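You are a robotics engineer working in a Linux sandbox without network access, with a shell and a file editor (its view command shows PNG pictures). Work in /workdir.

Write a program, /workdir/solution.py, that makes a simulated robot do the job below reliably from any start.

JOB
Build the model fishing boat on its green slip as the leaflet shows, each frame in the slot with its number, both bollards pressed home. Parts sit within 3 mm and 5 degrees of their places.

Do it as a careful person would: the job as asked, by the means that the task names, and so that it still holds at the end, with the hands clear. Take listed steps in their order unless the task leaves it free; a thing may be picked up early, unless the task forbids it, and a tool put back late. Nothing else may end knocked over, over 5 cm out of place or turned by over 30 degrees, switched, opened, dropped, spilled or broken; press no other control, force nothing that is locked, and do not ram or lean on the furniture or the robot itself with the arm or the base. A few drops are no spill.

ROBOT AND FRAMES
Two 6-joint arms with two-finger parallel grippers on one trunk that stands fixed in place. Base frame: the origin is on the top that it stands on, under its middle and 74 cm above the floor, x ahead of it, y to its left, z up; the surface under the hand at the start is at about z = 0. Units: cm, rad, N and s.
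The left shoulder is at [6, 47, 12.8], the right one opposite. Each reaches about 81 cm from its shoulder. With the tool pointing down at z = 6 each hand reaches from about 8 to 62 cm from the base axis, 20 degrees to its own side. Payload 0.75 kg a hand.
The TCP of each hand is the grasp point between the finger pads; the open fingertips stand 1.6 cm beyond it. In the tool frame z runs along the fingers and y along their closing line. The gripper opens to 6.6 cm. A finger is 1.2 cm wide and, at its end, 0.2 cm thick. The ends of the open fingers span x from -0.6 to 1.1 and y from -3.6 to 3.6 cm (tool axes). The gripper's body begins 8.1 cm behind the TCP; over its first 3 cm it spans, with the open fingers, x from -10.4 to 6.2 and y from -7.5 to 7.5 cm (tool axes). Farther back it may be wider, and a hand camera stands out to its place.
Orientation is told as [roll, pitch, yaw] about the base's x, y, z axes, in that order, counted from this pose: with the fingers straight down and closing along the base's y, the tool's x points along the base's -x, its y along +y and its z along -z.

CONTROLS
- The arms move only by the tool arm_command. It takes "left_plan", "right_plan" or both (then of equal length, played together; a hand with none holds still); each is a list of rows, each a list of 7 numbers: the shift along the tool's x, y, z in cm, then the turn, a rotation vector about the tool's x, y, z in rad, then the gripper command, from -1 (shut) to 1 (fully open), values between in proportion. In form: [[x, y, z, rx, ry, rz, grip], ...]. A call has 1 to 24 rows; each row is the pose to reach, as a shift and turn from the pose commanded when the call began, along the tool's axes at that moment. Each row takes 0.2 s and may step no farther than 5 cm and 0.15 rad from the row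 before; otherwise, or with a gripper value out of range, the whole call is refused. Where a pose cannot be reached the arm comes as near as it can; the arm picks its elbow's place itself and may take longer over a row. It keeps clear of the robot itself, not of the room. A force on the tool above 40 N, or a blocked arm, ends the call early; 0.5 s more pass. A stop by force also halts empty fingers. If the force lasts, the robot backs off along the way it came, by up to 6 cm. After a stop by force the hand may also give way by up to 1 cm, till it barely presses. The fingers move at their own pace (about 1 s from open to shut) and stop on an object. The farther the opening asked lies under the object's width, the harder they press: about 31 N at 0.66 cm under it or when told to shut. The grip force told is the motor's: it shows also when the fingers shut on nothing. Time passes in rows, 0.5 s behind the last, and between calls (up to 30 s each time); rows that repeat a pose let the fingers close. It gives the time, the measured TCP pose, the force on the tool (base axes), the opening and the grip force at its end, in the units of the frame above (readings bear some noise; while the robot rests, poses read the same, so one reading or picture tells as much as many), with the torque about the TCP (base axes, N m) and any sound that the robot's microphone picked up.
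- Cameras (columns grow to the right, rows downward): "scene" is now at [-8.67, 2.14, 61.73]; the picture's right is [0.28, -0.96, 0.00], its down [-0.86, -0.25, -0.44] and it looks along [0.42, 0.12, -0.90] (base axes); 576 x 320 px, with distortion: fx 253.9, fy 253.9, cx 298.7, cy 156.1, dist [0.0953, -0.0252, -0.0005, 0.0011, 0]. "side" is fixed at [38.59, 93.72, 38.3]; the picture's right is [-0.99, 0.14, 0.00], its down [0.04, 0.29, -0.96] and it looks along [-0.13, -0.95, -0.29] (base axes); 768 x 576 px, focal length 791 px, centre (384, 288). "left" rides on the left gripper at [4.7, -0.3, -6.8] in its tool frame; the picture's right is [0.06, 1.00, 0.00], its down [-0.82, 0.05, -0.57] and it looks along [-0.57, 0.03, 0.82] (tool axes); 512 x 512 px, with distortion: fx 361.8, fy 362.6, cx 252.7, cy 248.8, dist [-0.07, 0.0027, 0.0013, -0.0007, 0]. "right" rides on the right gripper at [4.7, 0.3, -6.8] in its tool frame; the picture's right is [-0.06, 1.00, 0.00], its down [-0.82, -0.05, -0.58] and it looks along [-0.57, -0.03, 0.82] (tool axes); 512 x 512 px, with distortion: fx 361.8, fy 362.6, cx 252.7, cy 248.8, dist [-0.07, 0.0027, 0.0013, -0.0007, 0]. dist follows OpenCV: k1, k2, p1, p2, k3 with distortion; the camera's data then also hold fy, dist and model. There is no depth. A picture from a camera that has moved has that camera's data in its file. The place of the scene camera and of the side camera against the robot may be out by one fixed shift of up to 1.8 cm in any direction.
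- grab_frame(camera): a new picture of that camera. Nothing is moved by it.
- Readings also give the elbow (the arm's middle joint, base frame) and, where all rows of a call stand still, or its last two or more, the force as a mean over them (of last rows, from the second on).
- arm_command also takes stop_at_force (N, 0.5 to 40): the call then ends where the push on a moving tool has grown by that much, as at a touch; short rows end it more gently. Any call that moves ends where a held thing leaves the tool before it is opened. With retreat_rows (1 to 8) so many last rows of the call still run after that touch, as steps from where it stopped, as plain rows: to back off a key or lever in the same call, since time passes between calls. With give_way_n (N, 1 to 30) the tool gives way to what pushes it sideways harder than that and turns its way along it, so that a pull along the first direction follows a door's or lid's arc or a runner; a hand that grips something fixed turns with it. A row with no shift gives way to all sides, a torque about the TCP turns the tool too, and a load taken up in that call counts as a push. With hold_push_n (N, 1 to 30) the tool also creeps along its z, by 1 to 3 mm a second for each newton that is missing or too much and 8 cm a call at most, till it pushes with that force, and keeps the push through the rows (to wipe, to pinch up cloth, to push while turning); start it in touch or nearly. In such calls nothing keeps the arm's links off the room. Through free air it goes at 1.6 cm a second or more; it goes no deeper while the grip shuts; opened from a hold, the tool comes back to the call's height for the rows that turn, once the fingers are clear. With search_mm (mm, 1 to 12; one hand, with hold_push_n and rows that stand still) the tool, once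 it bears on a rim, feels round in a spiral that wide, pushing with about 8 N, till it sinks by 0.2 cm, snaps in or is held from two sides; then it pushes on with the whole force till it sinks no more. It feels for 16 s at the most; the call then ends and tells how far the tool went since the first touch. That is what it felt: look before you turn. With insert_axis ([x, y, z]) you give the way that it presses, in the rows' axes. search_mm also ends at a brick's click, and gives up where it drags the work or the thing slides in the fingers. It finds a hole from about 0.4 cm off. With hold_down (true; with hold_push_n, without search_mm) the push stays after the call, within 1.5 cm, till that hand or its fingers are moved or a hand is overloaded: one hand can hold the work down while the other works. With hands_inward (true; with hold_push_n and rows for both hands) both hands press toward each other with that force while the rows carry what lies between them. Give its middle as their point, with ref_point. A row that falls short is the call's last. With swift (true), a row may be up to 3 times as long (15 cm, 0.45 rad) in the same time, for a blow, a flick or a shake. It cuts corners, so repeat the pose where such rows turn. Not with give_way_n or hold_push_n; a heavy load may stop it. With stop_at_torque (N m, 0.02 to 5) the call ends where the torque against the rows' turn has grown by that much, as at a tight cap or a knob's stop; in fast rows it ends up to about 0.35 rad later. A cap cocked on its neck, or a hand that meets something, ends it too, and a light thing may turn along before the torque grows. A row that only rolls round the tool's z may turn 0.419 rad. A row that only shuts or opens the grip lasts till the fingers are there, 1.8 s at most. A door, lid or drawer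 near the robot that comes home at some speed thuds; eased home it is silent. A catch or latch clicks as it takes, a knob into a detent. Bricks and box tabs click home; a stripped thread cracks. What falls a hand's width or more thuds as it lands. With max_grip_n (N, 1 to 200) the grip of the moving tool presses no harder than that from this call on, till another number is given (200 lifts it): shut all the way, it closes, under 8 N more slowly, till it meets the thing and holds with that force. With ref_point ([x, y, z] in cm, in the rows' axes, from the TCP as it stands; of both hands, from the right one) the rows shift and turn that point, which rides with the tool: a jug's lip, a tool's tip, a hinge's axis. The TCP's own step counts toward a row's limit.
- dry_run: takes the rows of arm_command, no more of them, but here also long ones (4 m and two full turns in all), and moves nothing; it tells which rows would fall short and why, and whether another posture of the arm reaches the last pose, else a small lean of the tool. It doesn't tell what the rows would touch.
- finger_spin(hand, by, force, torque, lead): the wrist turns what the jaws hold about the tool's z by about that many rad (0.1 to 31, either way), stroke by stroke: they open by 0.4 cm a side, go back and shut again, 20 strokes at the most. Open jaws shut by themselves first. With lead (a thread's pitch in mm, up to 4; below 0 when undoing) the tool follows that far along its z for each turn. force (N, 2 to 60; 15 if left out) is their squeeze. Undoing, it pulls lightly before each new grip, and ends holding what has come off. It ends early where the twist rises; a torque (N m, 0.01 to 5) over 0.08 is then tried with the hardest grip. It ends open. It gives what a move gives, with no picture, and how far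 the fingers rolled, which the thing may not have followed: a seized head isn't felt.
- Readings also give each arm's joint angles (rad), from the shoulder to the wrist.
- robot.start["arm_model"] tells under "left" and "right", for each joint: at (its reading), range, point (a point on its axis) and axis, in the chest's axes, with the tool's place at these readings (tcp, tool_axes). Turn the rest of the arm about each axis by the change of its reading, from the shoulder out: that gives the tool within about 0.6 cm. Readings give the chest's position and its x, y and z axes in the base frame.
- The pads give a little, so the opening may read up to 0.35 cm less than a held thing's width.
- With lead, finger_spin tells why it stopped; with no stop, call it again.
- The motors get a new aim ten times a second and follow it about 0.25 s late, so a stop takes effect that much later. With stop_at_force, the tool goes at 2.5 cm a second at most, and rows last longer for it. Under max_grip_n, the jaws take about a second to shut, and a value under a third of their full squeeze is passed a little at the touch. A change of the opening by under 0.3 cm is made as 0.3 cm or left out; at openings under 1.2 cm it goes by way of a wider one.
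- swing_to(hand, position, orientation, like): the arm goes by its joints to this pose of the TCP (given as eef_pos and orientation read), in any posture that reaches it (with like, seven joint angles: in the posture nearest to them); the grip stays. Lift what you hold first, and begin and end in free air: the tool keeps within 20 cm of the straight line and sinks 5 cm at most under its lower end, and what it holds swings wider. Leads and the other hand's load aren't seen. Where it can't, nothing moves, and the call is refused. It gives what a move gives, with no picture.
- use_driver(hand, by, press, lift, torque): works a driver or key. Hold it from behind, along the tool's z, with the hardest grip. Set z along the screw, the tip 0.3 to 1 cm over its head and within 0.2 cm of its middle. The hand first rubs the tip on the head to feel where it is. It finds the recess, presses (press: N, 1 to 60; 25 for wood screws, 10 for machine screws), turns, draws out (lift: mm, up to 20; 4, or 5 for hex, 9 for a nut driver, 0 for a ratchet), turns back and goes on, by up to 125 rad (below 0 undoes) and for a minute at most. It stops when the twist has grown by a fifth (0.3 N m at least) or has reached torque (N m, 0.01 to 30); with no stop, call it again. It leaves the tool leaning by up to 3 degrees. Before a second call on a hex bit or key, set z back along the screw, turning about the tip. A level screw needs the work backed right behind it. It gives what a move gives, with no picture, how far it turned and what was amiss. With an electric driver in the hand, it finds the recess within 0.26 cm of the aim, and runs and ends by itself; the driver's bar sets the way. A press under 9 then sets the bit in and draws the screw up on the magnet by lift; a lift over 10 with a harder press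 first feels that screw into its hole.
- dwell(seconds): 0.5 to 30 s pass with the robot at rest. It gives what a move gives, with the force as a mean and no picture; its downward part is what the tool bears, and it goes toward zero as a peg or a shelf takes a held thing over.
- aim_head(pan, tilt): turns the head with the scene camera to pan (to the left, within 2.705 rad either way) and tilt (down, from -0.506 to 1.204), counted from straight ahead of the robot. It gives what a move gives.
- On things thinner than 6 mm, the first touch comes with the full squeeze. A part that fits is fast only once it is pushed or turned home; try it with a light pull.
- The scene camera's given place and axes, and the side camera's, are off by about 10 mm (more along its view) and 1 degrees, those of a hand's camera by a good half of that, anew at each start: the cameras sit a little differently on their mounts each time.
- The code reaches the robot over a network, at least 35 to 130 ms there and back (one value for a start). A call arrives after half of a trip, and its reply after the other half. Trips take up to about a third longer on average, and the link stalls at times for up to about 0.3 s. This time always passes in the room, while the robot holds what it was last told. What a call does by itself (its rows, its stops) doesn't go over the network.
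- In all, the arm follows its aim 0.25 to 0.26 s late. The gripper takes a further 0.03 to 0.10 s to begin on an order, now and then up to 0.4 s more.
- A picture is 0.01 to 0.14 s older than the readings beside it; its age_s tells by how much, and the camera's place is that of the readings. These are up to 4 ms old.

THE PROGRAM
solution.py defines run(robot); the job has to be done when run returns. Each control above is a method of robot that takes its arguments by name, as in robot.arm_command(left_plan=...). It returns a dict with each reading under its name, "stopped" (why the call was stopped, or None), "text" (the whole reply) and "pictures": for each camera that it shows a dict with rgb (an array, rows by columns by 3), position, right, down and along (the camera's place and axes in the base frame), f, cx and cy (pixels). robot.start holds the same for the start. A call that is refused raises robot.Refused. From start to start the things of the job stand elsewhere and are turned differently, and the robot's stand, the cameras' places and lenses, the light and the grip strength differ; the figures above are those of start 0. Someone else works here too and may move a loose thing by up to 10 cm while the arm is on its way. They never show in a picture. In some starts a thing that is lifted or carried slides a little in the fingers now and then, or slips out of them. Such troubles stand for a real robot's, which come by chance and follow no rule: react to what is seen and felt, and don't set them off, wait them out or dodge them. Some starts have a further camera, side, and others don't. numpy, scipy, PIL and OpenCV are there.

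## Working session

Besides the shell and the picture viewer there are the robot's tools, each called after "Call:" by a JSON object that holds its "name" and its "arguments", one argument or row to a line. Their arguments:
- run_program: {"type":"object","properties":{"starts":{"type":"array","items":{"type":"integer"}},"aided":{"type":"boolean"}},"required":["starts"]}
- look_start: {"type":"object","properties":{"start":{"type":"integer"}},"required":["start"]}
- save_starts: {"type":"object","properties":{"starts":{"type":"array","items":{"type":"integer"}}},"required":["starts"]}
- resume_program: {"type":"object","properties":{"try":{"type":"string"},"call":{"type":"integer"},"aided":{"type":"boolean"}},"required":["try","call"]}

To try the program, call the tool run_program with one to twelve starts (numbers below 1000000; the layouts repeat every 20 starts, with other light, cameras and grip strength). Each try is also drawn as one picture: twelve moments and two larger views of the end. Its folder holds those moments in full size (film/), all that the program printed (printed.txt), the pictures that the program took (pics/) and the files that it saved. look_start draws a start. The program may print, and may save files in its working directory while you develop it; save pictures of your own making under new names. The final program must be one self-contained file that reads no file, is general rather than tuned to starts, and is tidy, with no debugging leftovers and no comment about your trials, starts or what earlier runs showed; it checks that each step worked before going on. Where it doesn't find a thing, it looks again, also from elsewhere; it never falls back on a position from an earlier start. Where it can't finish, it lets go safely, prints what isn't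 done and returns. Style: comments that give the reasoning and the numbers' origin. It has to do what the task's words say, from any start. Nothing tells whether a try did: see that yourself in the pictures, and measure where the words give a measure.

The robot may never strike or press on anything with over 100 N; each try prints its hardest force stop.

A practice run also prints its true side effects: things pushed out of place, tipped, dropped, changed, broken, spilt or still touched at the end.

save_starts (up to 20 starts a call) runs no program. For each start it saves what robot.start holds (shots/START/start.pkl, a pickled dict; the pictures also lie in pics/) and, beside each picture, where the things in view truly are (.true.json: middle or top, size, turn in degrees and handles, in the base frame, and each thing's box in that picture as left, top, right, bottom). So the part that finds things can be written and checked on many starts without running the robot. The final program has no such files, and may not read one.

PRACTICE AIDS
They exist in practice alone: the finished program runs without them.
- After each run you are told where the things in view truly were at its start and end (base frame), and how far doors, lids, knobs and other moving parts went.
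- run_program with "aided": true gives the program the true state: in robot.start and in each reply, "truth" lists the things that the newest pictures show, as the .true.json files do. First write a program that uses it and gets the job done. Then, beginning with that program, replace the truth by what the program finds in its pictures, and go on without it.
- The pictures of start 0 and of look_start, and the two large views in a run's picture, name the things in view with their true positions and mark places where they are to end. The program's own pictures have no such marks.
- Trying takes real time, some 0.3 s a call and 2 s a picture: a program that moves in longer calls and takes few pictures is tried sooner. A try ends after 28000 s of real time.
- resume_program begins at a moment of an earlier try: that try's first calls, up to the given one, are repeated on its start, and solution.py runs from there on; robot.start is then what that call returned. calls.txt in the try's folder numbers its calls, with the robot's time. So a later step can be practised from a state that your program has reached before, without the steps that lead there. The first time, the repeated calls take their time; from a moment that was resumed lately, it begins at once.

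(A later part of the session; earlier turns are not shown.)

View /workdir/v/a.png

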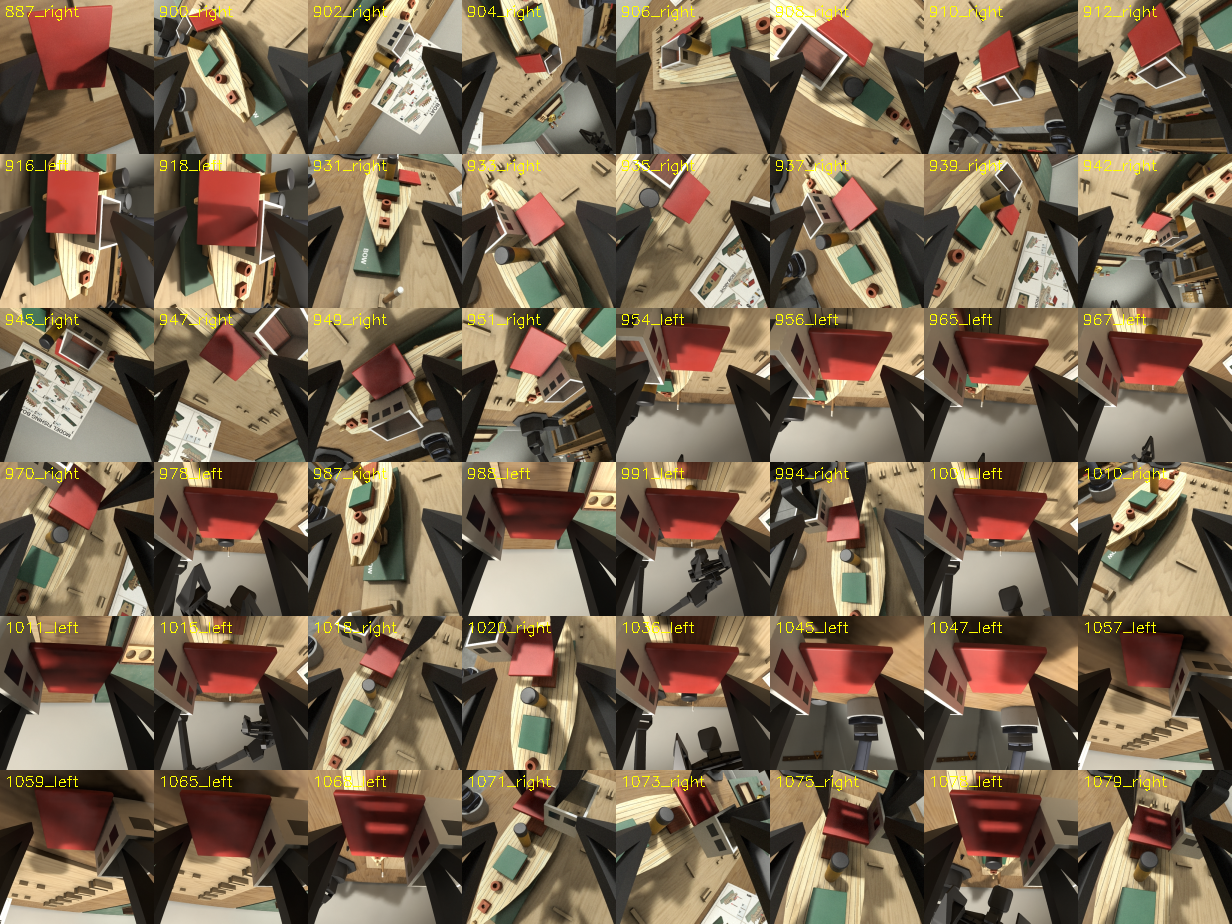

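```bash
cd /workdir && cat src/grasp.py src/room.py
```

```text
from scipy.spatial.distance import cdist
from arm import *

# ---- Where the parts go, and how they can be held ----

# Each part in the leaflet's order: what it sits on, its place there, and at what heights above that it has to slip in.
# A frame's own slot goes over the keel first, and halfway down it enters the keel's slot.
JOINTS = {'keel': ('slip', (0, 0, BLOCK_TOP + 0.2), (1.6,)),
          **{f'frame {n}': ('keel', (0, y, KEEL_HEIGHT - FRAME_HEIGHT), (5.2, 2.6)) for n, y in SLOT_Y.items()},
          'stringer 1': ('keel', (-NOTCH_X, 2.2, KEEL_HEIGHT - 0.82), (0.82,)),
          'stringer 2': ('keel', (NOTCH_X, 2.2, KEEL_HEIGHT - 0.82), (0.82,)),
          'deck': ('keel', (0, 0, KEEL_HEIGHT), (1.35,)),
          'wheelhouse': ('deck', (0, PLINTH_Y, DECK_THICK), (0.7,)),
          'hatch': ('deck', (0, COAMING_Y, 0.9), (0.8,)),
          'funnel': ('deck', (0, PEG_Y, DECK_THICK), (1.3,)),
          'roof': ('wheelhouse', (0, 0, 3.4), (0.8,)),
          **{f'bollard {n}': ('deck', (0, y, 0.51), (0.69,)) for n, y in enumerate(PAD_Y, 1)},
          **{name: ('deck', (0, y, DECK_THICK), (1.4,)) for name, y in SOCKET_Y.items()}}
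AROUND = np.arange(24) * np.pi / 12


def turns(name):
    """The turns about its upright that leave a part the same."""
    angles = AROUND if is_round(name) else (0,) if name in ('keel', 'deck') else (0, np.pi)
    return np.array([pose(R=rot(EZ * angle)) for angle in angles])


def pinches(name):
    """Where a part can be pinched: the point, the closing line, the width, how far the tips go past it, a cost.

    The costly ones are for a part that lies flat, upside down or hemmed in."""
    if name == 'keel':
        return [((0, y, 3.9), EX, 0.5, 0, abs(y) / 4) for y in (-4.4, 0, 4.4)] + [((0, 0, 2.8), EZ, 5.9, 0, 3)]
    if kind(name) == 'frame':
        return ([((x, 0, 3.8), EY, 0.5, 0, 0) for x in (-1.4, 1.4)]
                + [((x, 0, 2.6), EZ, 5.2, 0, 3) for x in (-0.65, 0.65)])
    if kind(name) == 'stringer':
        return [((0, y, 0.3), EX, 0.8, 0, abs(y) / 4) for y in (-2.2, 0, 2.2)]
    if name == 'deck':
        return [((0, COAMING_Y, 1.0), EY, 4.39, 0, 0), ((0, COAMING_Y, 1.0), EX, 3.99, 0, 2)]
    if name == 'wheelhouse':
        return [((0, 0, 2.6), EX, 4.8, 0, 0), ((0, 0, 2.1), EY, 6.0, -0.6, 3)]
    if name == 'roof':
        return [((0, 0, 1.0), EX, 5.4, 0.4, 0), ((0, 0, 0.5), EX, 4.12, 0, 3)]
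    if name == 'hatch':
        return [((0, 0, 1.0), EX, 4.4, 0.4, 0), ((0, 0, 1.0), EY, 4.8, 0.4, 0), ((0, 0, 0.5), EX, 3.12, 0, 3)]
    ways = {'funnel': [(3.0, 1.95, 0.6, 0.2), (3.8, 1.95, 0.6, 0), (4.8, 1.95, 0.6, 0.2), (1.2, 1.95, 0.6, 2)],
            'bollard': [(1.9, 1.34, 0.38, 0), (1.9, 1.34, 0.25, 0.7), (1.2, 1.06, 0.3, 2)],
            'mast': [(3.5, 0.78, 0.7, 0.4), (5.2, 0.78, 0.7, 0), (7.2, 0.7, 0.7, 0.6), (4.5, 0.78, 0.1, 2)]}[kind(name)]
    return ([((0, 0, height), rot(EZ * angle) @ EX, *way) for height, *way in ways for angle in AROUND[:12]]
            + [((0, 0, 1.1), EZ, 2.19, 0.25, 3)] * (kind(name) == 'bollard'))


BACK = pose((0, 0, -3.0))           # the fingers come in along their length from this far
SPARE = 1.2                         # and are open this much wider than the part
LENS = (4.7, 0, -6.8)               # the hand's camera in the tool's frame


@lru_cache(maxsize=None)
def grasps(name):
    """All ways to hold a part: the tool's poses in its frame, the widths and the costs."""
    rows = []
    tree = cKDTree(cloud(MESHES[name], FINE))
    for point, closing, width, depth, cost in pinches(name):
        across = np.cross(closing, EX) if abs(closing[2]) > 0.5 else -EZ
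        R = [axes(rot(closing * angle) @ across, sense * closing) for angle in AROUND for sense in (1, -1)]
        G = np.array([pose(point + r @ (EZ * depth - TIP), r) for r in R])
        # A bollard lies so low that a leaning finger gets at it only with its lower corner.
        if kind(name) == 'bollard' and depth < 0.3:
            G = np.concatenate([G @ pose(EX * aside) for aside in (-0.25, 0.25)])
        balls = np.vstack([jaw_balls(width + 0.5), jaw_balls(width + 0.5) - (0, 0, 1.5, 0), ARM_BALLS[6]])
        clear = (tree.query(apply(G, balls[:, :3]), distance_upper_bound=4)[0] - balls[:, 3]).min(1) > 0
        # A mast that points at the lens fills the picture and shows nothing of how it leans.
        rows += [(g, width, cost + max(6 - tree.query(apply(g, LENS))[0], 0)) for g in G[clear]]
    return tuple(np.array(column) for column in zip(*rows))


def twins(name):
    """For each grasp of a round part, the first one that is the same but for a turn about the part's axis."""
    _, first, back = np.unique(grasps(name)[0][:, 2].round(2) + 0.0, axis=0, return_index=True, return_inverse=True)
    return first[back]


def layable(name, wanted):
    """Which grasps can lay a part down so that it can then be taken by one of the wanted grasps."""
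    lying = np.array([rest @ turn for rest in resting(name) for turn in turns(name)])
    up = (lying[:, None] @ grasps(name)[0])[..., 2, :3]
    from_above = (up[..., 2] < -0.6) & (np.abs(up[..., 1]) < 0.3)
    return from_above[(from_above & wanted).any(1)].any(0)


def ease(belief, room, tools, widths, rise, least):
    """A cost for each of many poses in which the tool takes or leaves a part; infinite where it cannot.

    The open fingers must come in from behind and the shut ones go up by rise, with the least gap to all else."""
    hand = room.hand
    q = belief.solve(hand, np.stack([tools, tools @ BACK, pose(rise) @ tools, tools @ pose(BACK[:3, 3] / 2)], 1))
    free = slack(q - belief.value[hand + ' offset']).min(1)
    cost = np.full(len(tools), np.inf)
    sensible = (free > 0.04) & (np.ptp(q, axis=1).max(1) < 0.7) & (tools[:, 2, 2] < 0.3)
    for width in np.unique(widths):
        k = np.flatnonzero((widths == width) & sensible)
        if len(k):
            left = room.clearance(q[k], min(width + SPARE, WIDEST)).min(1)
            cost[k] = np.where(left > least, 0.15 / left.clip(0.1) + 30 * (0.1 - left).clip(0) + 0.1 / free[k], np.inf)
    return cost + 0.5 * np.arccos(-tools[:, 2, 2].clip(-1, 1)) ** 2


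def hand_balls(opening):
    return np.vstack([jaw_balls(opening), ARM_BALLS[6], ARM_BALLS[4] - (0, 0, HAND, 0)])


def crowding(giver, width, takers, widths, least):
    """A cost for each of many second hands on a part that one hand holds; infinite where they are not least apart."""
    mine = hand_balls(width + SPARE)
    centres = apply(giver, mine[:, :3])
    apart = np.zeros(len(takers))
    for k, (G, other_width) in enumerate(zip(takers, widths)):
        theirs = hand_balls(other_width + SPARE)
        apart[k] = (cdist(centres, apply(G, theirs[:, :3])) - mine[:, 3:] - theirs[:, 3]).min()
    # The arms come from opposite sides, so the tools should make a wide angle.
    return np.where(apart > least, 1 / apart.clip(least) + 2 * (takers[:, :3, 2] @ giver[:3, 2]).clip(0), np.inf)
from scipy.spatial import cKDTree
from stray import *

# ---- Keeping clear ----
# The things in the room are clouds of points, the moving arm and its load are balls.

FINE, COARSE = 0.25, 0.9
LEVER = np.array([45, 45, 35, 15, 20, 10])           # about how far (cm) a radian of each joint moves the hand

# The arms stay within these bounds in x and y: 3 cm short of the two walls that the table stands against, short of
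# the things on the next bench, and not far behind the robot.
NEAREST, FARTHEST = np.array([-48, -66]), np.array([48, 74])
LEAFLET = Mesh().prism([(27.3, 0), (43, 29), (50, 0)], 1, -24, 24, 'unknown').done()       # at its nearest
# The robot halts a hand that comes within about 1 cm of a shoulder, so those count as 1.5 cm thicker than they are.
SHOULDER_GUARD = Mesh().turned(0, 0, [(9, 5), (9, 17)], 'unknown').done()


def finger_balls():
    """Balls (x, y, z, radius) that fill the finger on the tool's +y side, with the gripper shut."""
    corners = MESHES['finger +'].V[:-8].reshape(-1, 4, 3)[::-1]
    balls, z = [], 1.5
    while z > -7:
        back, front, inner, outer = (np.interp(z, corners[:, 0, 2], corners[:, k, axis])
                                     for k, axis in ((0, 0), (1, 0), (0, 1), (2, 1)))
        r = max((outer - inner) / 2, 0.1)
        balls += [(x, (inner + outer) / 2, z, 1.1 * r) for x in np.linspace(back + 0.8 * r, front - 0.8 * r, 4)]
        z -= max(1.4 * r, 0.3)
    return np.array(balls)


def arm_balls():
    """For each link, balls that fill its boxes, with 0.5 cm to spare because those are known only roughly."""
    balls = {}
    for link, middle, size, pitch in ARM_BOXES[:-1]:
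        count = np.round(np.array(size) / min(size)).astype(int)
        cells = (np.indices(count).reshape(3, -1).T + 0.5) / count - 0.5
        centres = apply(pose(middle, rot(EY * pitch)), cells * size)
        balls.setdefault(link, []).append(np.insert(centres, 3, 0.43 * np.linalg.norm(size / count) + 0.5, axis=1))
    return {link: np.concatenate(rows) for link, rows in balls.items()}


FINGER_BALLS, ARM_BALLS = finger_balls(), arm_balls()


def jaw_balls(opening):
    one = FINGER_BALLS + (0, opening / 2, 0, 0)
    return np.vstack([one, one * (1, -1, 1, 1)])


def gap(tree, centres, radii, cap):
    """The least gap, up to cap, between each of many sets of balls and a cloud, the table or the room's bounds."""
    d = tree.query(centres, eps=0.05, distance_upper_bound=cap + radii.max())[0]
    inside = np.minimum(centres[..., :2] - NEAREST, FARTHEST - centres[..., :2]).min(-1)
    return (np.minimum(np.minimum(d, inside), centres[..., 2]) - radii).min(-1).clip(max=cap)


def between(a, b, step=1.0):
    """Joint angles from a to b, so close that the hand moves about one step (cm) from each to the next."""
    return np.linspace(a, b, int(np.linalg.norm((b - a) * LEVER) / step) + 2)


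class Room:
    """What one arm has to keep clear of: the board, the given parts, the robot's stand and perhaps the other arm."""

    def __init__(self, belief, hand, parts, partner=()):
        """parts are pairs of a name and a pose, partner pairs of the other arm's joint angles and its opening."""
        self.hand, self.stand, self.rng = hand, belief.value['stand'], belief.rng
        small = [(MESHES['board'], np.eye(4))] + [(MESHES[name], T) for name, T in parts]
        large = [(LEAFLET, np.eye(4))] + [(MESHES[name], self.stand @ T) for name, T in STAND]
        large += [(SHOULDER_GUARD, self.stand @ T) for name, T in STAND if name == 'foot']
        for q, opening in partner:
            frames = self.stand @ np.array(links(other(hand), q))
            small += [(MESHES['finger ' + side], frames[6] @ pose((0, y * opening, 0)))
                      for side, y in zip('+-', (0.5, -0.5))]
            large += [(mesh, frames[link] @ T) for link, mesh, T in ARM_MESHES]
        self.fine, self.coarse = (
            cKDTree(np.concatenate([apply(T, cloud(mesh, spacing)) for mesh, T in small]
                                   + [apply(T, cloud(mesh, COARSE)) for mesh, T in large]), 32, False, False, False)
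            for spacing in (FINE, COARSE))

    def gaps(self, q, opening, load, cap, fine):
        """How far (cm, up to cap) each link, the fingers and the load are from everything, at each row of joint angles.

        load is a held part's name and its pose in the tool's frame."""
        frames = [self.stand @ T for T in links(self.hand, q)]
        gaps = [gap(self.coarse, apply(frames[link], balls[:, :3]), balls[:, 3], cap)
                for link, balls in ARM_BALLS.items()]
        # A wrist that is bent far brings the hand's body against the forearm, which is 3.5 cm in radius.
        outer = ARM_BALLS[6][np.hypot(*ARM_BALLS[6].T[:2]) > 5]
        body = apply(inv(frames[3]) @ frames[6], outer[:, :3])
        body[..., 2] = body[..., 2].clip(0)
        gaps.append(3 * (np.linalg.norm(body, axis=-1) - outer[:, 3] - 3.5).min(-1))
        pieces = [jaw_balls(opening)]
        if load:
            pieces.append(np.insert(apply(load[1], cloud(MESHES[load[0]], COARSE)), 3, 0.2, axis=1))
        todo = np.min(gaps, 0) > -1.5
        tree = self.fine if fine else self.coarse
        for balls in pieces:
            gaps.append(np.zeros(todo.shape))
            gaps[-1][todo] = gap(tree, apply(frames[6][todo], balls[:, :3]), balls[:, 3], cap)
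        return np.stack(gaps, -1)

    def clearance(self, q, opening, load=None, cap=0.8):
        return self.gaps(q, opening, load, cap, cap < 1).min(-1)

    def route(self, a, b, opening, load=None, margin=2.0):
        """Corners of a way from a to b in joint space, or None. Two trees grow from the ends till they meet.

        The moving arm trails and sags by about 1 cm, hence the margin. A piece of it that has less room at one end
        must gain room steadily on its way from there."""
        ends = np.array([a, b])
        tight = self.gaps(ends, opening, load, margin, True) - 0.2
        least_slack, gain = min(slack(ends).min(), 0.05) - 0.01, 0.2

        def free(p, q):
            """The points of the straight way from p toward q, up to the first that is too close."""
            way = between(p, q)
            gone = np.linalg.norm((way[:, None] - ends) * LEVER, axis=2, keepdims=True)
            need = (tight + gain * gone).min(1).clip(max=margin - 0.01)
            close = (self.gaps(way, opening, load, margin, True) < need).any(1)
            bad = np.flatnonzero(close | (slack(way) < least_slack))
            return (way[:max(bad[0] - 1, 1)], False) if len(bad) else (way, True)

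        if free(a, b)[1]:
            return [a, b]
        trees = [[[a]], [[b]]]
        for attempt in range(200):
            gain = np.interp(attempt, (30, 150), (0.2, 0.03))
            mine, theirs = trees[attempt % 2], trees[1 - attempt % 2]
            # Most obstacles are passed by going up and drawing the arm in, so the trees grow that way at first.
            T = fk(self.hand, ends[attempt % 2] + (ends[1 - attempt % 2] - ends[attempt % 2]) * self.rng.random() ** 4
                   * (attempt > 3))
            T[2, 3] += self.rng.uniform(4, 9 + attempt / 3)
            goal = ik(self.hand, T) + self.rng.standard_normal(6) * min(attempt / 100, 0.6)
            goal = goal.clip(LOWEST + 0.05, HIGHEST - 0.05)
            for tree in (mine, theirs):
                branch = min(tree, key=lambda way: np.linalg.norm((way[-1] - goal) * LEVER))
                way, through = free(branch[-1], goal)
                goal = way[-1]
                tree.append(branch + [goal])
            if through:
                corners = trees[0][-1] + trees[1][-1][-2::-1]
                for pull in (1, 0.5, 1, 0.5, 0.25):
                    for k in range(len(corners) - 2, 0, -1):
                        q = corners[k] + pull * ((corners[k - 1] + corners[k + 1]) / 2 - corners[k])
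                        if free(corners[k - 1], q)[1] and free(q, corners[k + 1])[1]:
                            corners[k:k + 1] = [q] * (pull < 1)
                return corners
        return None
```

```bash
cd /workdir && cat src/scout.py
```

```text
from grasp import *

# ---- Looking about ----

REST = np.array([0.0, -0.45, 1.75, 0.0, 1.6, 0.0])       # hand in front of its shoulder, high up, fingers down
BEYOND_BOW = np.array([4, -30])                          # where the parts without a rack are laid out


def find_slip(picture):
    """The robot's base in the board's frame, from the green slip in a picture of the scene camera; or None."""
    step = 0.4
    x, y = np.meshgrid(np.arange(5, 60, step), np.arange(-50, 50, step), indexing='ij')
    Q = apply(inv(picture.told), np.stack([x, y, np.full_like(x, 2.87)], -1))
    red, green, blue = cv2.remap(picture.blurred(2), picture.project(Q).astype(np.float32), None, cv2.INTER_LINEAR).T
    mask = ((green > red + 0.03) & (green > blue + 0.02)).T.astype(np.uint8)
    _, labels, stats, _ = cv2.connectedComponentsWithStats(cv2.morphologyEx(mask, cv2.MORPH_CLOSE, np.ones((5, 5))))
    for k in 1 + np.argsort(-stats[1:, cv2.CC_STAT_AREA])[:3]:
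        centre, size, angle = cv2.minAreaRect(np.float32([x[labels == k], y[labels == k]]).T)
        if abs(max(size) - 36) < 4 and abs(min(size) - 9.5) < 3:
            yaw = np.radians(angle + 90 * (size[0] > size[1]))
            return inv(pose((*centre, 0), rot(EZ * ((yaw + np.pi / 2) % np.pi - np.pi / 2))))
    return None


def borne_out(support, name, share=0.5):
    """Whether a picture showed enough of a body's edges, and showed them where they are believed to be."""
    return name in support and support[name][0] > share and support[name][1] >= 10


def belied(support, name):
    """Whether a picture should have shown a body clearly, and did not."""
    return name in support and support[name][0] < 0.4 and support[name][1] >= 20


class Scout:
    """Moves the hands about the table and keeps the belief true with their cameras."""

    def __init__(self, robot):
        self.robot = robot
        self.belief = Belief(np.eye(4), robot.start)
        self.arms = {hand: Arm(robot, self.belief, hand) for hand in HANDS}
        self.lens = {hand: Picture(robot.start['pictures'][hand]) for hand in HANDS}
        self.unseen = list(racked())

    def room(self, hand, without=(), partner=None):
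        """What this hand has to keep clear of; partner are the other arm's joint angles, if not the present ones."""
        b = self.belief
        parts = [(name, b.pose(name)) for name, holder in b.holder.items() if holder != hand and name not in without]
        partner = [b.angles(other(hand))] if partner is None else partner
        return Room(b, hand, parts, [(q, b.width[other(hand)]) for q in partner])

    def load(self, hand):
        name = self.belief.held(hand)
        return name and (name, self.belief.value[name])

    def travel(self, hand, q):
        b = self.belief
        corners = self.room(hand).route(b.angles(hand), q, b.width[hand], self.load(hand))
        if corners is None:
            raise Trouble(f'the {hand} arm has no free way')
        way = np.concatenate([between(a, c, 0.5)[1:] for a, c in zip(corners, corners[1:])])
        self.arms[hand].follow(way, 2.0 if b.held(hand) else 3.0)

    def rest(self, hand):
        if np.linalg.norm((self.belief.q[hand] - REST) * LEVER) > 5:
            self.travel(hand, REST)

    def free_hand(self, point):
        """The hand that is to look at a point, with its fingers out of the picture and the other arm out of its way."""
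        b = self.belief
        hand = min(HANDS, key=lambda h: (bool(b.held(h)), np.linalg.norm(apply(b.value['stand'], SHOULDER[h]) - point)))
        if np.linalg.norm(b.tool(other(hand))[:2, 3] - point[:2]) < 35 and not b.held(other(hand)):
            self.rest(other(hand))
        self.arms[hand].jaws(WIDEST)
        return hand

    def shoot(self, hand):
        self.lens[hand] = Picture(self.robot.grab_frame(camera=hand)['pictures'][hand])
        return self.belief.see(self.lens[hand], hand)

    def look(self, hand, needed=()):
        """Takes a picture in, and tells how well it bears out each body.

        A fit that belies the board, or misses one of the needed bodies, would spoil the calibration and is dropped."""
        b = self.belief
        before = dict(b.value), b.cov.copy()
        support = self.shoot(hand)
        astray = belied(support, 'board') and support['board'][1] > 80
        if astray or not all(borne_out(support, name, 0.65) for name in needed):
            debug('   picture dropped')
            b.value, b.cov = before
            return {}
        return support

    # Choosing where to look from

    def vantages(self, hand, points, distances, dips, partner=None):
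        """Joint angles, clear of everything, that aim the camera from some random side at one of the points each."""
        b, rng, n = self.belief, self.belief.rng, len(points)
        turn, dip = rng.uniform(-np.pi, np.pi, n), np.radians(rng.uniform(*dips, n))
        sight = np.column_stack([np.cos(turn) * np.cos(dip), np.sin(turn) * np.cos(dip), -np.sin(dip)])
        cameras = np.tile(np.eye(4), (n, 1, 1))
        cameras[:, :3, 3] = points - sight * rng.uniform(*distances, (n, 1))
        # Any roll will do. The picture's upper half is free of the fingers, so the point is put a little high in it.
        facing = Rot.from_euler('ZYZ', np.column_stack([turn, np.pi / 2 + dip, rng.uniform(-np.pi, np.pi, n)]))
        cameras[:, :3, :3] = (facing * Rot.from_rotvec(rng.uniform(-0.35, -0.05, (n, 1)) * EX)).as_matrix()
        tools = cameras @ inv(b.value[hand + ' mount'])
        if JOINTS.keys() - b.holder.keys():
            lowest = apply(tools, ARM_BALLS[6][:, :3])[..., 2].min(1)
            tools = tools[(lowest > TALLEST + 3) & (tools[:, 2, 3] > TALLEST + 2)]
        q = b.solve(hand, tools)
        q = q[slack(q - b.value[hand + ' offset']) > 0.1][:2500]
        q = q[self.room(hand, partner=partner).clearance(q, WIDEST, self.load(hand), 2.5) > 2.4]
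        if len(q) < 8 and distances[1] < 45:
            farther, steeper = (distances[0], distances[1] + 6), (dips[0], min(dips[1] + 8, 90))
            return self.vantages(hand, points, farther, steeper, partner)
        if not len(q):
            raise Trouble(f'the {hand} hand has no place to look from')
        return q[:300]

    def viewpoint(self, hand, point, doubt, belief=None, distances=(13, 24), dips=(8, 70), partner=None):
        """Joint angles from which a picture aimed at a point leaves the least doubt."""
        b, rng = belief or self.belief, self.belief.rng
        q = self.vantages(hand, np.tile(point, (12000, 1)), distances, dips, partner)
        effort = np.linalg.norm((q - b.angles(hand)) * LEVER, axis=1)
        tried = np.argsort(effort * rng.uniform(0.3, 1, len(q)))[:30]
        return q[min(tried, key=lambda k: doubt(b.foresee(self.lens[hand], hand, q[k])) * (1 + effort[k] / 300))]

    def inspect(self, name, hand=None, distances=(15, 26), dips=(20, 80), needed=()):
        """Looks at a part from where a picture would tell most about it, even if it has shifted a little."""
        b = self.belief
        hand = hand or self.free_hand(b.middle(name))
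        weights = np.r_[1, 1, 0.5, np.full(2, MESHES[name].radius / 2), MESHES[name].radius / 2 * (not is_round(name))]

        def doubt(seen):
            A = adjoint(inv(b.pose(name) @ pose(MESHES[name].centre))) @ seen.twist(name) * weights[:, None]
            return np.sqrt(np.trace(A @ seen.cov @ A.T))

        later = b.copy()
        later.loosen(name, 0.03, 0.01)
        self.travel(hand, self.viewpoint(hand, b.middle(name), doubt, later, distances, dips))
        return self.look(hand, needed)

    # Finding

    def find_board(self):
        """Finds the board by the head's camera, and enters all that has its place on it."""
        b = self.belief
        for arm in self.arms.values():
            arm.swing(REST)
        for pan, tilt in ((0, 1.05), (0, 0.85), (0.35, 1.0), (-0.35, 1.0)):
            self.robot.aim_head(pan=pan, tilt=tilt)
            stand = find_slip(Picture(self.robot.grab_frame(camera='scene')['pictures']['scene']))
            if stand is not None:
                break
        else:
            raise Trouble('the green slip is not to be seen')
        b.value['stand'] = stand
        b.fasten('slip', 'board', np.eye(4), 0.005, 0.0005)
        b.jog(0.1)
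        for name, T in racked().items():
            b.place(name, T, (0.1, 0.1, 0.01), 0.015)

    def calibrate(self):
        """Fixes each camera's seat and arm by a few pictures of the board."""
        for hand, names in (('left', ('frame 4', 'keel', 'stringer 1')), ('right', ('tall mast', 'keel'))):
            self.rest(other(hand))
            needed = ('board', f'{hand} finger +', f'{hand} finger -')
            if not any(self.inspect('deck', hand, (30, 36), (50, 90), needed) for _ in range(6)):
                raise Trouble(f'the {hand} camera does not show the board')
            for name in names:
                support = self.inspect(name, hand, (20, 28))
                self.unseen = [part for part in self.unseen if not borne_out(support, part, 0.6)]

    def survey(self):
        """Finds the parts that have no rack, and makes sure of those that have not shown in theirs."""
        b = self.belief
        self.seek(list(JOINTS), BEYOND_BOW, 17)
        if {'bollard 1', 'bollard 2'} <= b.holder.keys() and b.middle('bollard 1')[1] > b.middle('bollard 2')[1]:
            b.swap('bollard 1', 'bollard 2')
        while self.unseen:
            self.check(self.unseen.pop())

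    def check_boat(self):
        """Looks for the slip with all that is on it, farther and farther from where it was."""
        b = self.belief
        T = b.value['slip']
        for scale in (0.3, 1.5, 5):
            b.jog(scale)
            if borne_out(self.inspect('slip', None, (28, 36), (35, 80)), 'boat'):
                return
            b.value['slip'] = T
        raise Trouble('the slip is not where it was')

    def check(self, name):
        """Looks whether a part is where it is believed to be, and seeks it if it is not."""
        b = self.belief
        T = b.last[name] = b.pose(name)
        b.loosen(name, 0.15, 0.04)
        if not borne_out(self.inspect(name), name, 0.55) and not self.confirm(name, T, 1.5):
            self.hunt(name, T)

    def confirm(self, name, T, shift):
        """Whether the part is at about T: it is sought anew in a close picture, and must then show in a second one."""
        b = self.belief
        b.forget(name)
        b.place(name, T, (shift, shift, 0.5), 0.2)
        point, far = b.middle(name), max(17, 1.7 * MESHES[name].radius)
        hand = self.free_hand(point)
        try:
            # From straight above, a part that is upside down may look the same.
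            self.travel(hand, self.viewpoint(hand, point, lambda seen: np.linalg.norm(seen.doubt(name)), None,
                                             (far, far + 9), (45, 70)))
        finally:
            b.forget(name)
        self.look(hand)
        # Each way in which it may lie gets a belief of its own, and the second picture helps to choose among them.
        rivals, scores, reach = [], [], 3 + 4 * shift
        ground = Ground(b, self.lens[hand], hand, point, reach + MESHES[name].radius)
        for merit, T in ground.find(name, [(T, shift)])[:4]:
            if merit > 0.25 and np.linalg.norm(apply(T, MESHES[name].centre) - point) < reach:
                rival = b.copy()
                rival.place(name, T, 0.2, 0.1)
                rival.fit(self.lens[hand], hand)
                rivals.append((merit, rival))
        if rivals:
            b.become(rivals[0][1])
            trusted, lens = self.inspect(name, hand, (far - 3, far + 9)), self.lens[hand]
            for merit, rival in rivals if trusted else ():
                for arm in HANDS:
                    rival.read(arm, b.q[arm], b.width[arm])
                support, view = rival.see(lens, hand), rival.view(lens, hand)
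                scores.append(borne_out(support, name, 0.55)
                              and merit + support[name][0] * Colours(lens, view).share(view, name))
                debug('      rival', round(merit, 2), np.round(support.get(name, 0), 2), round(float(scores[-1]), 2), rival.middle(name).round(1), rival.pose(name)[2, :3].round(2))
        if any(scores):
            b.become(rivals[np.argmax(scores)][1])
            debug('found', name, round(max(scores), 2), b.middle(name).round(1), b.pose(name)[2, :3].round(2))
            return True
        b.forget(name)
        debug('refuted', name, point.round(1))
        return False

    def overlook(self, odds):
        """Looks down on as much as can be of the likely places; their odds fall where it has seen the ground."""
        b, rng = self.belief, self.belief.rng
        points = PLACES[rng.choice(len(PLACES), 3000, p=odds ** 2 / (odds ** 2).sum())]
        hand = self.free_hand(points[0])
        lens = self.lens[hand]
        fingers = View(lens, b.camera(hand), [body for body in b.bodies(hand) if body[0].startswith(hand)])
        free = np.uint8(coarse(fingers)[1] < 0)

        def covered(camera, mask):
            """The places that lie near enough, and well inside the free part of a picture."""
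            Q = apply(inv(camera), PLACES)
            mask = cv2.erode(mask, np.ones((13, 13)), borderValue=0)
            inside = cv2.remap(mask, np.float32(lens.project(Q) / 4)[None], None, cv2.INTER_NEAREST)[0]
            return (inside > 0) & (Q[:, 2] > 0) & (np.linalg.norm(Q, axis=1) < 1.35 * camera[2, 3])

        def worth(q):
            camera = b.value['stand'] @ fk(hand, q) @ b.value[hand + ' mount']
            return odds[covered(camera, free)].sum() / (1 + np.linalg.norm((q - b.angles(hand)) * LEVER) / 400)

        self.travel(hand, max(self.vantages(hand, points, (28, 36), (58, 90)), key=worth))
        self.look(hand)
        ground = Ground(b, self.lens[hand], hand)
        odds[covered(ground.camera, free)] *= 0.5
        odds[covered(ground.camera, np.ascontiguousarray(ground.colours.bare[2::4, 2::4]))] *= 0.4
        return ground

    def seek(self, names, near, spread, views=30):
        """Looks over the table, from this place outward, till the parts are found resting on level ground."""
        b, refuted = self.belief, []
        odds = np.exp(-0.5 * (np.linalg.norm(PLACES[:, :2] - near[:2], axis=1) / spread) ** 3) + 0.002
        for count in range(views):
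            missing = [name for name in names if name not in b.holder]
            if not missing:
                return
            # A part may have been refuted only for a poor view of it, so each place gets another chance later.
            if count % 6 == 5:
                refuted.clear()
            ground = self.overlook(odds)
            sightings = [(merit, name, T) for name in missing for merit, T in ground.find(name)
                         if merit > (0.15 if kind(name) == 'bollard' else 0.3)]
            # The large parts come first, since a bit of one of them may look like a small one.
            for merit, name, T in sorted(sightings, key=lambda one: (kind(one[1]) == 'bollard', -one[0])):
                middle, eye = apply(T, MESHES[name].centre), ground.camera[:3, 3]
                taken = [apply(b.pose(part), cloud(MESHES[part], COARSE)) for part in missing if part in b.holder]
                taken += [place[None] for what, place, best in refuted if what == kind(name) and merit < best + 0.1]
                off_sight = (np.linalg.norm(np.cross(P - eye, unit(middle - eye)), axis=1).min() for P in taken)
                if name in b.holder or min(off_sight, default=np.inf) < 0.8:
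                    continue
                if not self.confirm(name, T, 0.3):
                    refuted.append((kind(name), middle, merit))

    def comb(self, name, lost, spread, hints):
        """Seeks a part that may lie in any way within about spread (cm) of the pose lost, looking from three sides."""
        b, marks, traces = self.belief, Marks(name, self.lens['left']), []
        point = apply(lost, MESHES[name].centre)
        known = np.concatenate([apply(b.pose(part), cloud(MESHES[part], COARSE)) for part in ('board', *b.holder)])
        below = (np.linalg.norm((known - point)[:, :2], axis=1) < spread) & (known[:, 2] < point[2])
        perch = known[below, 2].max(initial=0)
        point[2] = 2 + perch / 2
        hand, sights = self.free_hand(point), [EZ]
        for _ in range(3):
            q = self.vantages(hand, np.tile(point, (6000, 1)), np.array([17, 25]) + 2 * spread, (40, 70))
            eyes = apply(b.value['stand'] @ fk(hand, q), b.value[hand + ' mount'][:3, 3]) - point
            eyes /= np.linalg.norm(eyes, axis=1, keepdims=True)
            k = (eyes @ np.transpose(sights)).max(1).argmin()
            sights.append(eyes[k])
            self.travel(hand, q[k])
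            self.look(hand)
            traces.append(Traces(b, self.lens[hand], hand, marks, point))
        for T in rummage(name, traces, lost, spread, perch, hints, b.rng):
            b.place(name, T, 0.2, 0.05)
            if sum(self.recognise(name, hand) for _ in range(3)) > 0.4:
                debug('found', name, b.middle(name).round(1), b.pose(name)[2, :3].round(2))
                return True
            b.forget(name)
        return False

    def recognise(self, name, hand):
        """Takes a close look at a part: how much it has its colours, or 0 if it has not even its edges."""
        if not self.inspect(name, hand, needed=[name]):
            return 0
        view = self.belief.view(self.lens[hand], hand)
        debug('      colours', Colours(self.lens[hand], view).share(view, name))
        return Colours(self.lens[hand], view).share(view, name)

    def hunt(self, name, lost, *hints):
        """Seeks a part that has got away from a pose: close by at first, and then all over the table."""
        for spread, views in ((3.5, 4), (6, 30), (4, 0)):
            if name not in self.belief.holder and not self.comb(name, lost, spread, [lost, *hints]):
                self.seek([name], apply(lost, MESHES[name].centre), 9, views)
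```

```bash
cd /workdir && sed -n 278,312p src/job.py; cat src/belief.py
```

```text
    def best_seat(self, hand, name):
        """The turn of its seat in which a held part is best put down, or None if this grasp cannot do it."""
        b = self.belief
        cost = self.seat_costs(hand, name, inv(b.value[name])[None], np.array([b.width[hand] - 0.3]))[:, 0]
        return turns(name)[cost.argmin()] if np.isfinite(cost.min()) else None

    def sway(self, name, belief):
        """How uncertain (cm) the places where a part meets its seat are, mainly sideways."""
        return max(np.linalg.norm(belief.doubt(name, JOINTS[name][0], end) * (1, 1, 0.3, 1, 1, 0))
                   for end in apply(belief.pose(name), ends(name)))

    def make_way(self, eye, name, way):
        """The free hand leaves if it is near these joint angles of the other arm."""
        if self.room(eye, [name], way).clearance(self.belief.angles(eye)[None], WIDEST, None, 3)[0] < 2.9:
            self.rest(eye)

    def watch(self, eye, name, way):
        """The free hand looks at a part, clear of the other arm's way, till its place against its seat is sure."""
        b, pin = self.belief, kind(name) in PINS
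        self.arms[eye].jaws(WIDEST)
        # Seen from above, a pin that leans looks like one that has sunk.
        where = ((11, 24), (5, 32)) if pin else ((13, 24), (8, 70))
        for _ in range(3):
            # A view that can tell the part's place all by itself is wanted, since the part may slip later on.
            later, holder = b.copy(), b.holder[name]
            later.loosen(name, 0.05, 0.01)
            later.jog(0.03)
            # One camera cannot tell how far away a pin is, so the view has to cross that of the hand that holds it.
            if pin and holder in HANDS:
                later.slip(name, 0.3)
                later = later.foresee(self.lens[holder], holder, b.angles(holder))
            point = apply(b.pose(name), (0, 0, -0.8 * (holder in HANDS)))
            self.travel(eye, self.viewpoint(eye, point, lambda seen: self.sway(name, seen), later, *where, way))
            self.expect(eye, name)
import copy
from scipy.linalg import block_diag
from sight import *
from kit import *

# ---- What the robot believes ----


def weigh(S, weight, camera):
    """The weighted transpose of one body's edge samples, for least squares.

    Errors of shape and shading are shared by a body's edges, so no number of them says more than about 0.1 mm,
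    0.1 degrees, and 0.3 % of its distance."""
    W, middle = S['twist'].T * weight, S['P'].mean(0)
    depth = np.r_[0.003 * (middle - camera[:3, 3]), 0, 0, 0]
    floor = np.column_stack([adjoint(pose(middle)) * np.repeat((0.008, 0.0015), 3), depth])
    return np.linalg.solve(np.eye(6) + W @ S['twist'] @ floor @ floor.T, W)


class Belief:
    """One Kalman filter over the robot's place, the errors of its arms and cameras, and the pose of every part.

    The tools truly lie several degrees from where they are read. Fixed joint offsets, sag under gravity and the
    camera's seat explain that to about 0.5 mm; the rest is play, which is forgotten as a joint moves."""

    PLAY = np.array([0.0015, 0.0015, 0.0015, 0.002, 0.002, 0.002])

    def __init__(self, stand, start):
        self.value, self.at, self.cov = {}, {}, np.zeros((0, 0))       # at: a quantity's rows in the covariance
        self.q, self.width = {}, {}                                    # the readings of each arm
        self.holder, self.fast = {}, set()                             # what each part rides with; the seated ones
        self.last = {}                                                 # each part's pose at its last mishap
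        self.rng = np.random.default_rng(0)
        self.add('stand', stand, [1.5, 1.5, 0.1, 0.002, 0.002, 0.03])
        for hand in HANDS:
            self.q[hand], self.width[hand] = joints(start, hand), start[hand + '_width']
            mount = inv(fk(hand, self.q[hand])) @ Picture(start['pictures'][hand]).told
            self.add(hand + ' mount', mount, [0.3, 0.3, 0.6, 0.008, 0.008, 0.008])
            self.add(hand + ' offset', np.zeros(6), [0.015, 0.015, 0.02, 0.025, 0.03, 0.03])
            self.add(hand + ' sag', np.zeros(6), [1e-4, 0.01, 0.01, 0.01, 0.01, 1e-4])
            self.add(hand + ' play', np.zeros(6), self.PLAY)
            self.add(hand + ' jaws', np.zeros(2), [0.015, 0.015])

    def add(self, name, value, sigma):
        """Enters a quantity anew, unrelated to all others."""
        if name not in self.at:
            n = len(self.cov)
            self.at[name] = slice(n, n + len(sigma))
            self.cov = np.pad(self.cov, (0, len(sigma)))
        k = self.at[name]
        self.value[name] = value
        self.cov[k], self.cov[:, k] = 0, 0
        self.cov[k, k] = np.diag(np.square(sigma))

    def place(self, name, T, shift, turn):
        """Enters a part that lies loose at about T, to within a shift and a turn in the board's axes."""
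        self.holder[name] = 'board'
        self.add(name, T, np.full(6, 1e-4))
        self.loosen(name, shift, turn)

    def fasten(self, name, holder, T, shift, turn):
        """Enters a part that sits at T on another. It has only its play there, whatever a shadow may suggest."""
        self.holder[name] = holder
        self.add(name, T, np.r_[np.broadcast_to(shift, 3), np.broadcast_to(turn, 3)])
        self.fast.add(name)

    def forget(self, name):
        for rider in [part for part, holder in self.holder.items() if holder == name]:
            self.hand_over(rider, 'board')
        self.holder.pop(name, None)
        self.fast.discard(name)

    def swap(self, one, two):
        """Two like parts trade names."""
        for table in (self.value, self.at, self.holder):
            table[one], table[two] = table[two], table[one]

    def loosen(self, name, shift, turn, frame=None):
        """A part may have shifted and turned by this much, in the given frame or else about its own middle."""
        T = self.pose(name)
        A = adjoint(inv(T) @ (pose(self.middle(name)) if frame is None else frame))
        L = A * np.r_[np.broadcast_to(shift, 3), np.broadcast_to(turn, 3)]
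        self.cov[self.at[name], self.at[name]] += L @ L.T

    def slip(self, name, scale):
        """A held part may have slipped by about scale (cm), mainly along the pads."""
        pads = self.tool(self.holder[name]) @ pose(TIP)
        self.loosen(name, scale * np.array([1, 0.4, 1]), scale * np.array([0.2, 0.4, 0.2]), pads)

    def jog(self, scale):
        """The boat may have been pushed by about scale (cm): the slip slides, the keel rolls by up to 1.5 degrees."""
        self.loosen('slip', (scale, scale, 0), (0, 0, 0.07 * scale))
        if 'keel' in self.fast:
            self.loosen('keel', 0, EY * min(0.15 * scale, 0.015), self.pose('keel'))

    def fade(self, name, keep, sigma):
        """Forgets all but a share of what is known of a quantity that wanders by sigma about zero."""
        k = self.at[name]
        keep = np.broadcast_to(keep, self.value[name].shape)
        self.value[name] = self.value[name] * keep
        self.cov[k] *= keep[:, None]
        self.cov[:, k] *= keep
        self.cov[k, k] += np.diag((1 - keep ** 2) * np.square(sigma))

    def copy(self):
        twin = copy.copy(self)
        for name in ('value', 'at', 'cov', 'q', 'width', 'holder', 'fast'):
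            setattr(twin, name, getattr(self, name).copy())
        return twin

    def become(self, twin):
        vars(self).update(vars(twin.copy()))

    def read(self, hand, q, width=None):
        """Takes in an arm's joint readings and its opening."""
        self.fade(hand + ' play', np.exp(-np.abs(q - self.q[hand]) / 0.03), self.PLAY)
        self.q[hand] = q
        if width is not None:
            self.fade(hand + ' jaws', np.exp(-abs(width - self.width[hand]) / 0.1), 0.015)
            self.width[hand] = width

    def hand_over(self, name, holder):
        """From now on the part rides with this holder: a hand, the board or another part."""
        T, before = self.pose(name), self.twist(name)
        self.holder[name], self.value[name] = holder, inv(self.pose(holder)) @ T
        self.fast.discard(name)
        F = np.eye(len(self.cov))
        F[self.at[name]] = adjoint(inv(T)) @ (before - self.twist(holder))
        self.cov = F @ self.cov @ F.T

    def held(self, hand):
        return next((name for name, holder in self.holder.items() if holder == hand), None)

    # Poses in the board's frame

    @staticmethod
    def load(hand, q):
        """Gravity's torque on each joint, as a share of its greatest, for equal masses at elbow, wrist and hand."""
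        frames, J = links(hand, q), joint_twists(hand, q)
        masses = ((2, frames[2][:3, 3]), (3, frames[3][:3, 3]), (6, apply(frames[6], (0, 0, -11))))
        torque = sum(-(J[2] + J[3] * p[1] - J[4] * p[0]) * (np.arange(6) < n) for n, p in masses)
        return torque / (1, 150, 70, 9, 9, 1)

    def error(self, hand, q):
        """How far the true joint angles are from these readings."""
        offset, sag, play = (self.value[f'{hand} {name}'] for name in ('offset', 'sag', 'play'))
        return offset + sag * self.load(hand, q) + play

    def angles(self, hand):
        return self.q[hand] + self.error(hand, self.q[hand])

    def tool(self, hand):
        return self.value['stand'] @ fk(hand, self.angles(hand))

    def camera(self, hand):
        return self.tool(hand) @ self.value[hand + ' mount']

    def pose(self, name):
        if name in self.holder:
            return self.pose(self.holder[name]) @ self.value[name]
        return self.tool(name) if name in HANDS else np.eye(4)

    def middle(self, name):
        return apply(self.pose(name), MESHES[name].centre)

    def solve(self, hand, T):
        """The true joint angles that put the tool at T."""
        return ik(hand, inv(self.value['stand']) @ T)

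    # How each pose moves with the filter's state, as a motion about the board's origin

    def tool_twist(self, hand):
        A = np.zeros((6, len(self.cov)))
        A[:, self.at['stand']] = adjoint(self.value['stand'])
        J = adjoint(self.value['stand']) @ joint_twists(hand, self.angles(hand))
        A[:, self.at[hand + ' offset']] = A[:, self.at[hand + ' play']] = J
        A[:, self.at[hand + ' sag']] = J * self.load(hand, self.q[hand])
        return A

    def twist(self, name):
        if name in self.holder:
            A = self.twist(self.holder[name])
            A[:, self.at[name]] = adjoint(self.pose(name))
            return A
        hand = name.split()[0]
        A = self.tool_twist(hand) if hand in HANDS else np.zeros((6, len(self.cov)))
        if name.endswith('camera'):
            A[:, self.at[hand + ' mount']] = adjoint(self.camera(hand))
        elif 'finger' in name:
            A[:3, self.at[hand + ' jaws'].start + name.endswith('-')] = self.tool(hand)[:3, 1]
        return A

    def doubt(self, name, against='board', point=None):
        """Standard deviations of a part's place and turn against another body, in the board's axes."""
        point = self.middle(name) if point is None else point
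        A = adjoint(pose(-np.asarray(point))) @ (self.twist(name) - self.twist(against))
        return np.sqrt(np.einsum('ij,jk,ik->i', A, self.cov, A).clip(0))

    def bodies(self, eye):
        """All that this hand's camera may see."""
        out = [(name, MESHES[name], np.eye(4)) for name in ('table', 'leaflet', 'board')]
        out += [(name, MESHES[name], self.value['stand'] @ T) for name, T in STAND]
        out += [(name, MESHES[name], self.pose(name)) for name in self.holder]
        for hand in HANDS:
            frames = self.value['stand'] @ np.array(links(hand, self.angles(hand)))
            for k, side in enumerate('+-'):
                y = (0.5 - k) * self.width[hand] + self.value[hand + ' jaws'][k]
                out.append((f'{hand} finger {side}', MESHES['finger ' + side], frames[6] @ pose((0, y, 0))))
            if hand != eye:
                out += [('arm', mesh, frames[link] @ T) for link, mesh, T in ARM_MESHES]
        return out

    def shift(self, base, step):
        for name, k in self.at.items():
            self.value[name] = base[name] @ nudge(step[k]) if base[name].ndim == 2 else base[name] + step[k]

    # Pictures

    def view(self, picture, hand):
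        view = View(picture, self.camera(hand), self.bodies(hand))
        eye = self.twist(hand + ' camera')
        view.twists = np.array([self.twist(name) - eye for name in view.names])
        return view

    def foresee(self, picture, hand, q):
        """The belief as it would be after a picture from joint angles q that showed just what is expected."""
        twin = self.copy()
        twin.read(hand, q - self.error(hand, q))
        view = twin.view(picture, hand)
        S = view.sample(8)
        contrast = (np.abs(S['expect']).max(1) / 0.5).clip(0, 1) ** 2
        seen = np.flatnonzero(np.bincount(S['owner'], contrast, len(view.names)) > 3)
        if len(seen):
            M = block_diag(*(weigh(pick(S, mine), 0.5 * contrast[mine], view.camera) @ S['twist'][mine]
                             for mine in S['owner'] == seen[:, None]))
            A = np.concatenate(view.twists[seen])
            AP = A @ twin.cov
            twin.cov -= AP.T @ np.linalg.solve(np.eye(len(M)) + M @ AP @ A.T, M @ AP)
        return twin

    def acquire(self, picture, hand):
        """Wide search: a step of the state that brings every doubtful body to within a pixel or two of its picture.

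        First the hand's own fingers, which fix the camera's seat, then the board with all that is sure on it,
        which fixes the arm, then the other hand and each doubtful part by itself."""
        base, cov, step = dict(self.value), self.cov, np.zeros(len(self.cov))
        view = self.view(picture, hand)
        S = view.sample(8)
        parts = [name for name in view.names if name in self.holder]
        sure = [name for name in parts if self.holder[name] not in HANDS
                and (self.doubt(name) * np.repeat((1, MESHES[name].radius), 3)).max() < 0.25]
        groups = [[f'{hand} finger +', f'{hand} finger -'], ['board'] + sure]
        groups += [[name] for name in parts if name not in sure]
        groups += [[f'{other(hand)} finger +', f'{other(hand)} finger -']]
        for group in groups:
            owners = [view.names.index(name) for name in group if name in view.names]
            mine = pick(S, np.isin(S['owner'], owners))
            if len(mine['P']) < 8:
                continue
            A = view.twists[owners[0]]
            size, ways = np.linalg.eigh(A @ cov @ A.T)
            spread = ways * np.sqrt(size.clip(1e-12))
            J = mine['twist'] @ spread / np.sqrt(len(mine['P']))
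            if np.linalg.norm(J) < 1.8:
                continue
            u = search(picture, view.camera, lambda scale: view.sample_of(owners, scale), spread, self.rng)
            J = np.linalg.qr(J, mode='r')
            H, found = J @ np.linalg.solve(spread, A), J @ u
            gain = cov @ H.T @ np.linalg.inv(H @ cov @ H.T + 0.4 ** 2 * np.eye(len(H)))
            step, cov = step + gain @ found, cov - gain @ H @ cov
            self.shift(base, step)
            view = self.view(picture, hand)
            S = view.sample(8)
        self.value = base
        return step

    def see(self, picture, hand):
        """Takes a picture in. What it does not bear out is loosened and fitted again, and the better fit is kept."""
        for arm in HANDS:
            self.fade(arm + ' play', 0.96, self.PLAY)
        prior = dict(self.value), self.cov.copy()
        support = self.fit(picture, hand)
        for scale in (1, 2.5):
            poor = [name for name, (share, count) in support.items()
                    if share < 0.6 and count >= 15 and name not in self.fast]
            if not poor:
                break
            best = self.value, self.cov
            self.value, self.cov = dict(prior[0]), prior[1].copy()
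            for name in poor:
                arm = next((h for h in HANDS if name.startswith(h)), hand)
                if name == 'boat':
                    self.jog(0.15 * scale)
                elif self.holder.get(name) in HANDS:
                    self.slip(name, 0.2 * scale)
                elif name in self.holder:
                    # What lies on the ground may slide, but will hardly rise or tilt, whatever its shadow suggests.
                    up = 0.1 if self.holder[name] == 'board' else 1
                    self.loosen(name, 0.1 * scale * np.array([1, 1, up]), 0.025 * scale * np.array([up, up, 1]))
                elif name == 'board' or arm != hand:
                    k = self.at[arm + ' play']
                    self.cov[k, k] += np.diag((2 * scale * self.PLAY) ** 2)
            again = self.fit(picture, hand)
            gain = sum((again[name][0] - share) * count for name, (share, count) in support.items()
                       if name in again and name != 'boat')
            if gain > 0.1 * min(support[name][1] for name in poor) + 4:
                support = again
            else:
                self.value, self.cov = best
        # Pictures share their errors, so many of them must not add up to certainty.
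        for name in support.keys() & self.holder.keys() - self.fast:
            self.loosen(name, 0.003, 0.0005)
        self.jog(0.004)
        return support

    def fit(self, picture, hand):
        """Fits everything in view to the picture's edges.

        Returns, for each body in view and for the boat as a whole, the share of its edges that the picture bears
        out, and the number of its clear ones."""
        step = self.acquire(picture, hand)
        base = dict(self.value)
        size, ways = np.linalg.eigh(self.cov)
        L = ways * np.sqrt(size.clip(1e-14))
        u = np.linalg.solve(L, step)
        for widths, least in (((3, 2.2, 1.6), 0), ((1.6, 1.2, 1, 1), 0.3)):
            self.shift(base, L @ u)
            view, origin = self.view(picture, hand), u
            S = view.sample(4)
            where, score = edge_profiles(picture, S, int(2.5 * widths[0] + 2))
            A, owner = view.twists @ L, S['owner']
            contrast = np.where(S['unknown'], 0.5, np.abs(S['expect']).max(1)).clip(0.05, 0.5)
            clear = contrast > 0.25
            for width in widths:
                offset = (S['twist'] * (A @ (u - origin))[owner]).sum(1)
                found, weight = match(where, score, offset, width)
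                weight = weight / (1 + ((found - offset) / width) ** 2)
                H, g, support = np.eye(len(u)), np.zeros(len(u)), {}
                for k, name in enumerate(view.names):
                    mine = owner == k
                    if (mine & clear).sum() < 4:
                        continue
                    # In the shade, it may be just the edges that should be faint that show.
                    share = max(np.average(weight[mine] > 0.25, weights=w[mine]) for w in (clear, contrast))
                    support[name] = share, (mine & clear).sum()
                    if support[name][0] < least:
                        continue
                    J, W = S['twist'][mine], weigh(pick(S, mine), weight[mine] / (1.3 * width) ** 2, view.camera)
                    H += A[k].T @ W @ J @ A[k]
                    g += A[k].T @ W @ (found[mine] + J @ A[k] @ origin)
                u = np.linalg.solve(H, g)
        self.shift(base, L @ u)
        self.cov = L @ np.linalg.solve(H, L.T)
        if self.fast & support.keys():
            shares, counts = np.transpose([support[name] for name in self.fast & support.keys()])
            support['boat'] = np.average(shares, weights=counts), counts.sum()
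        return support
```

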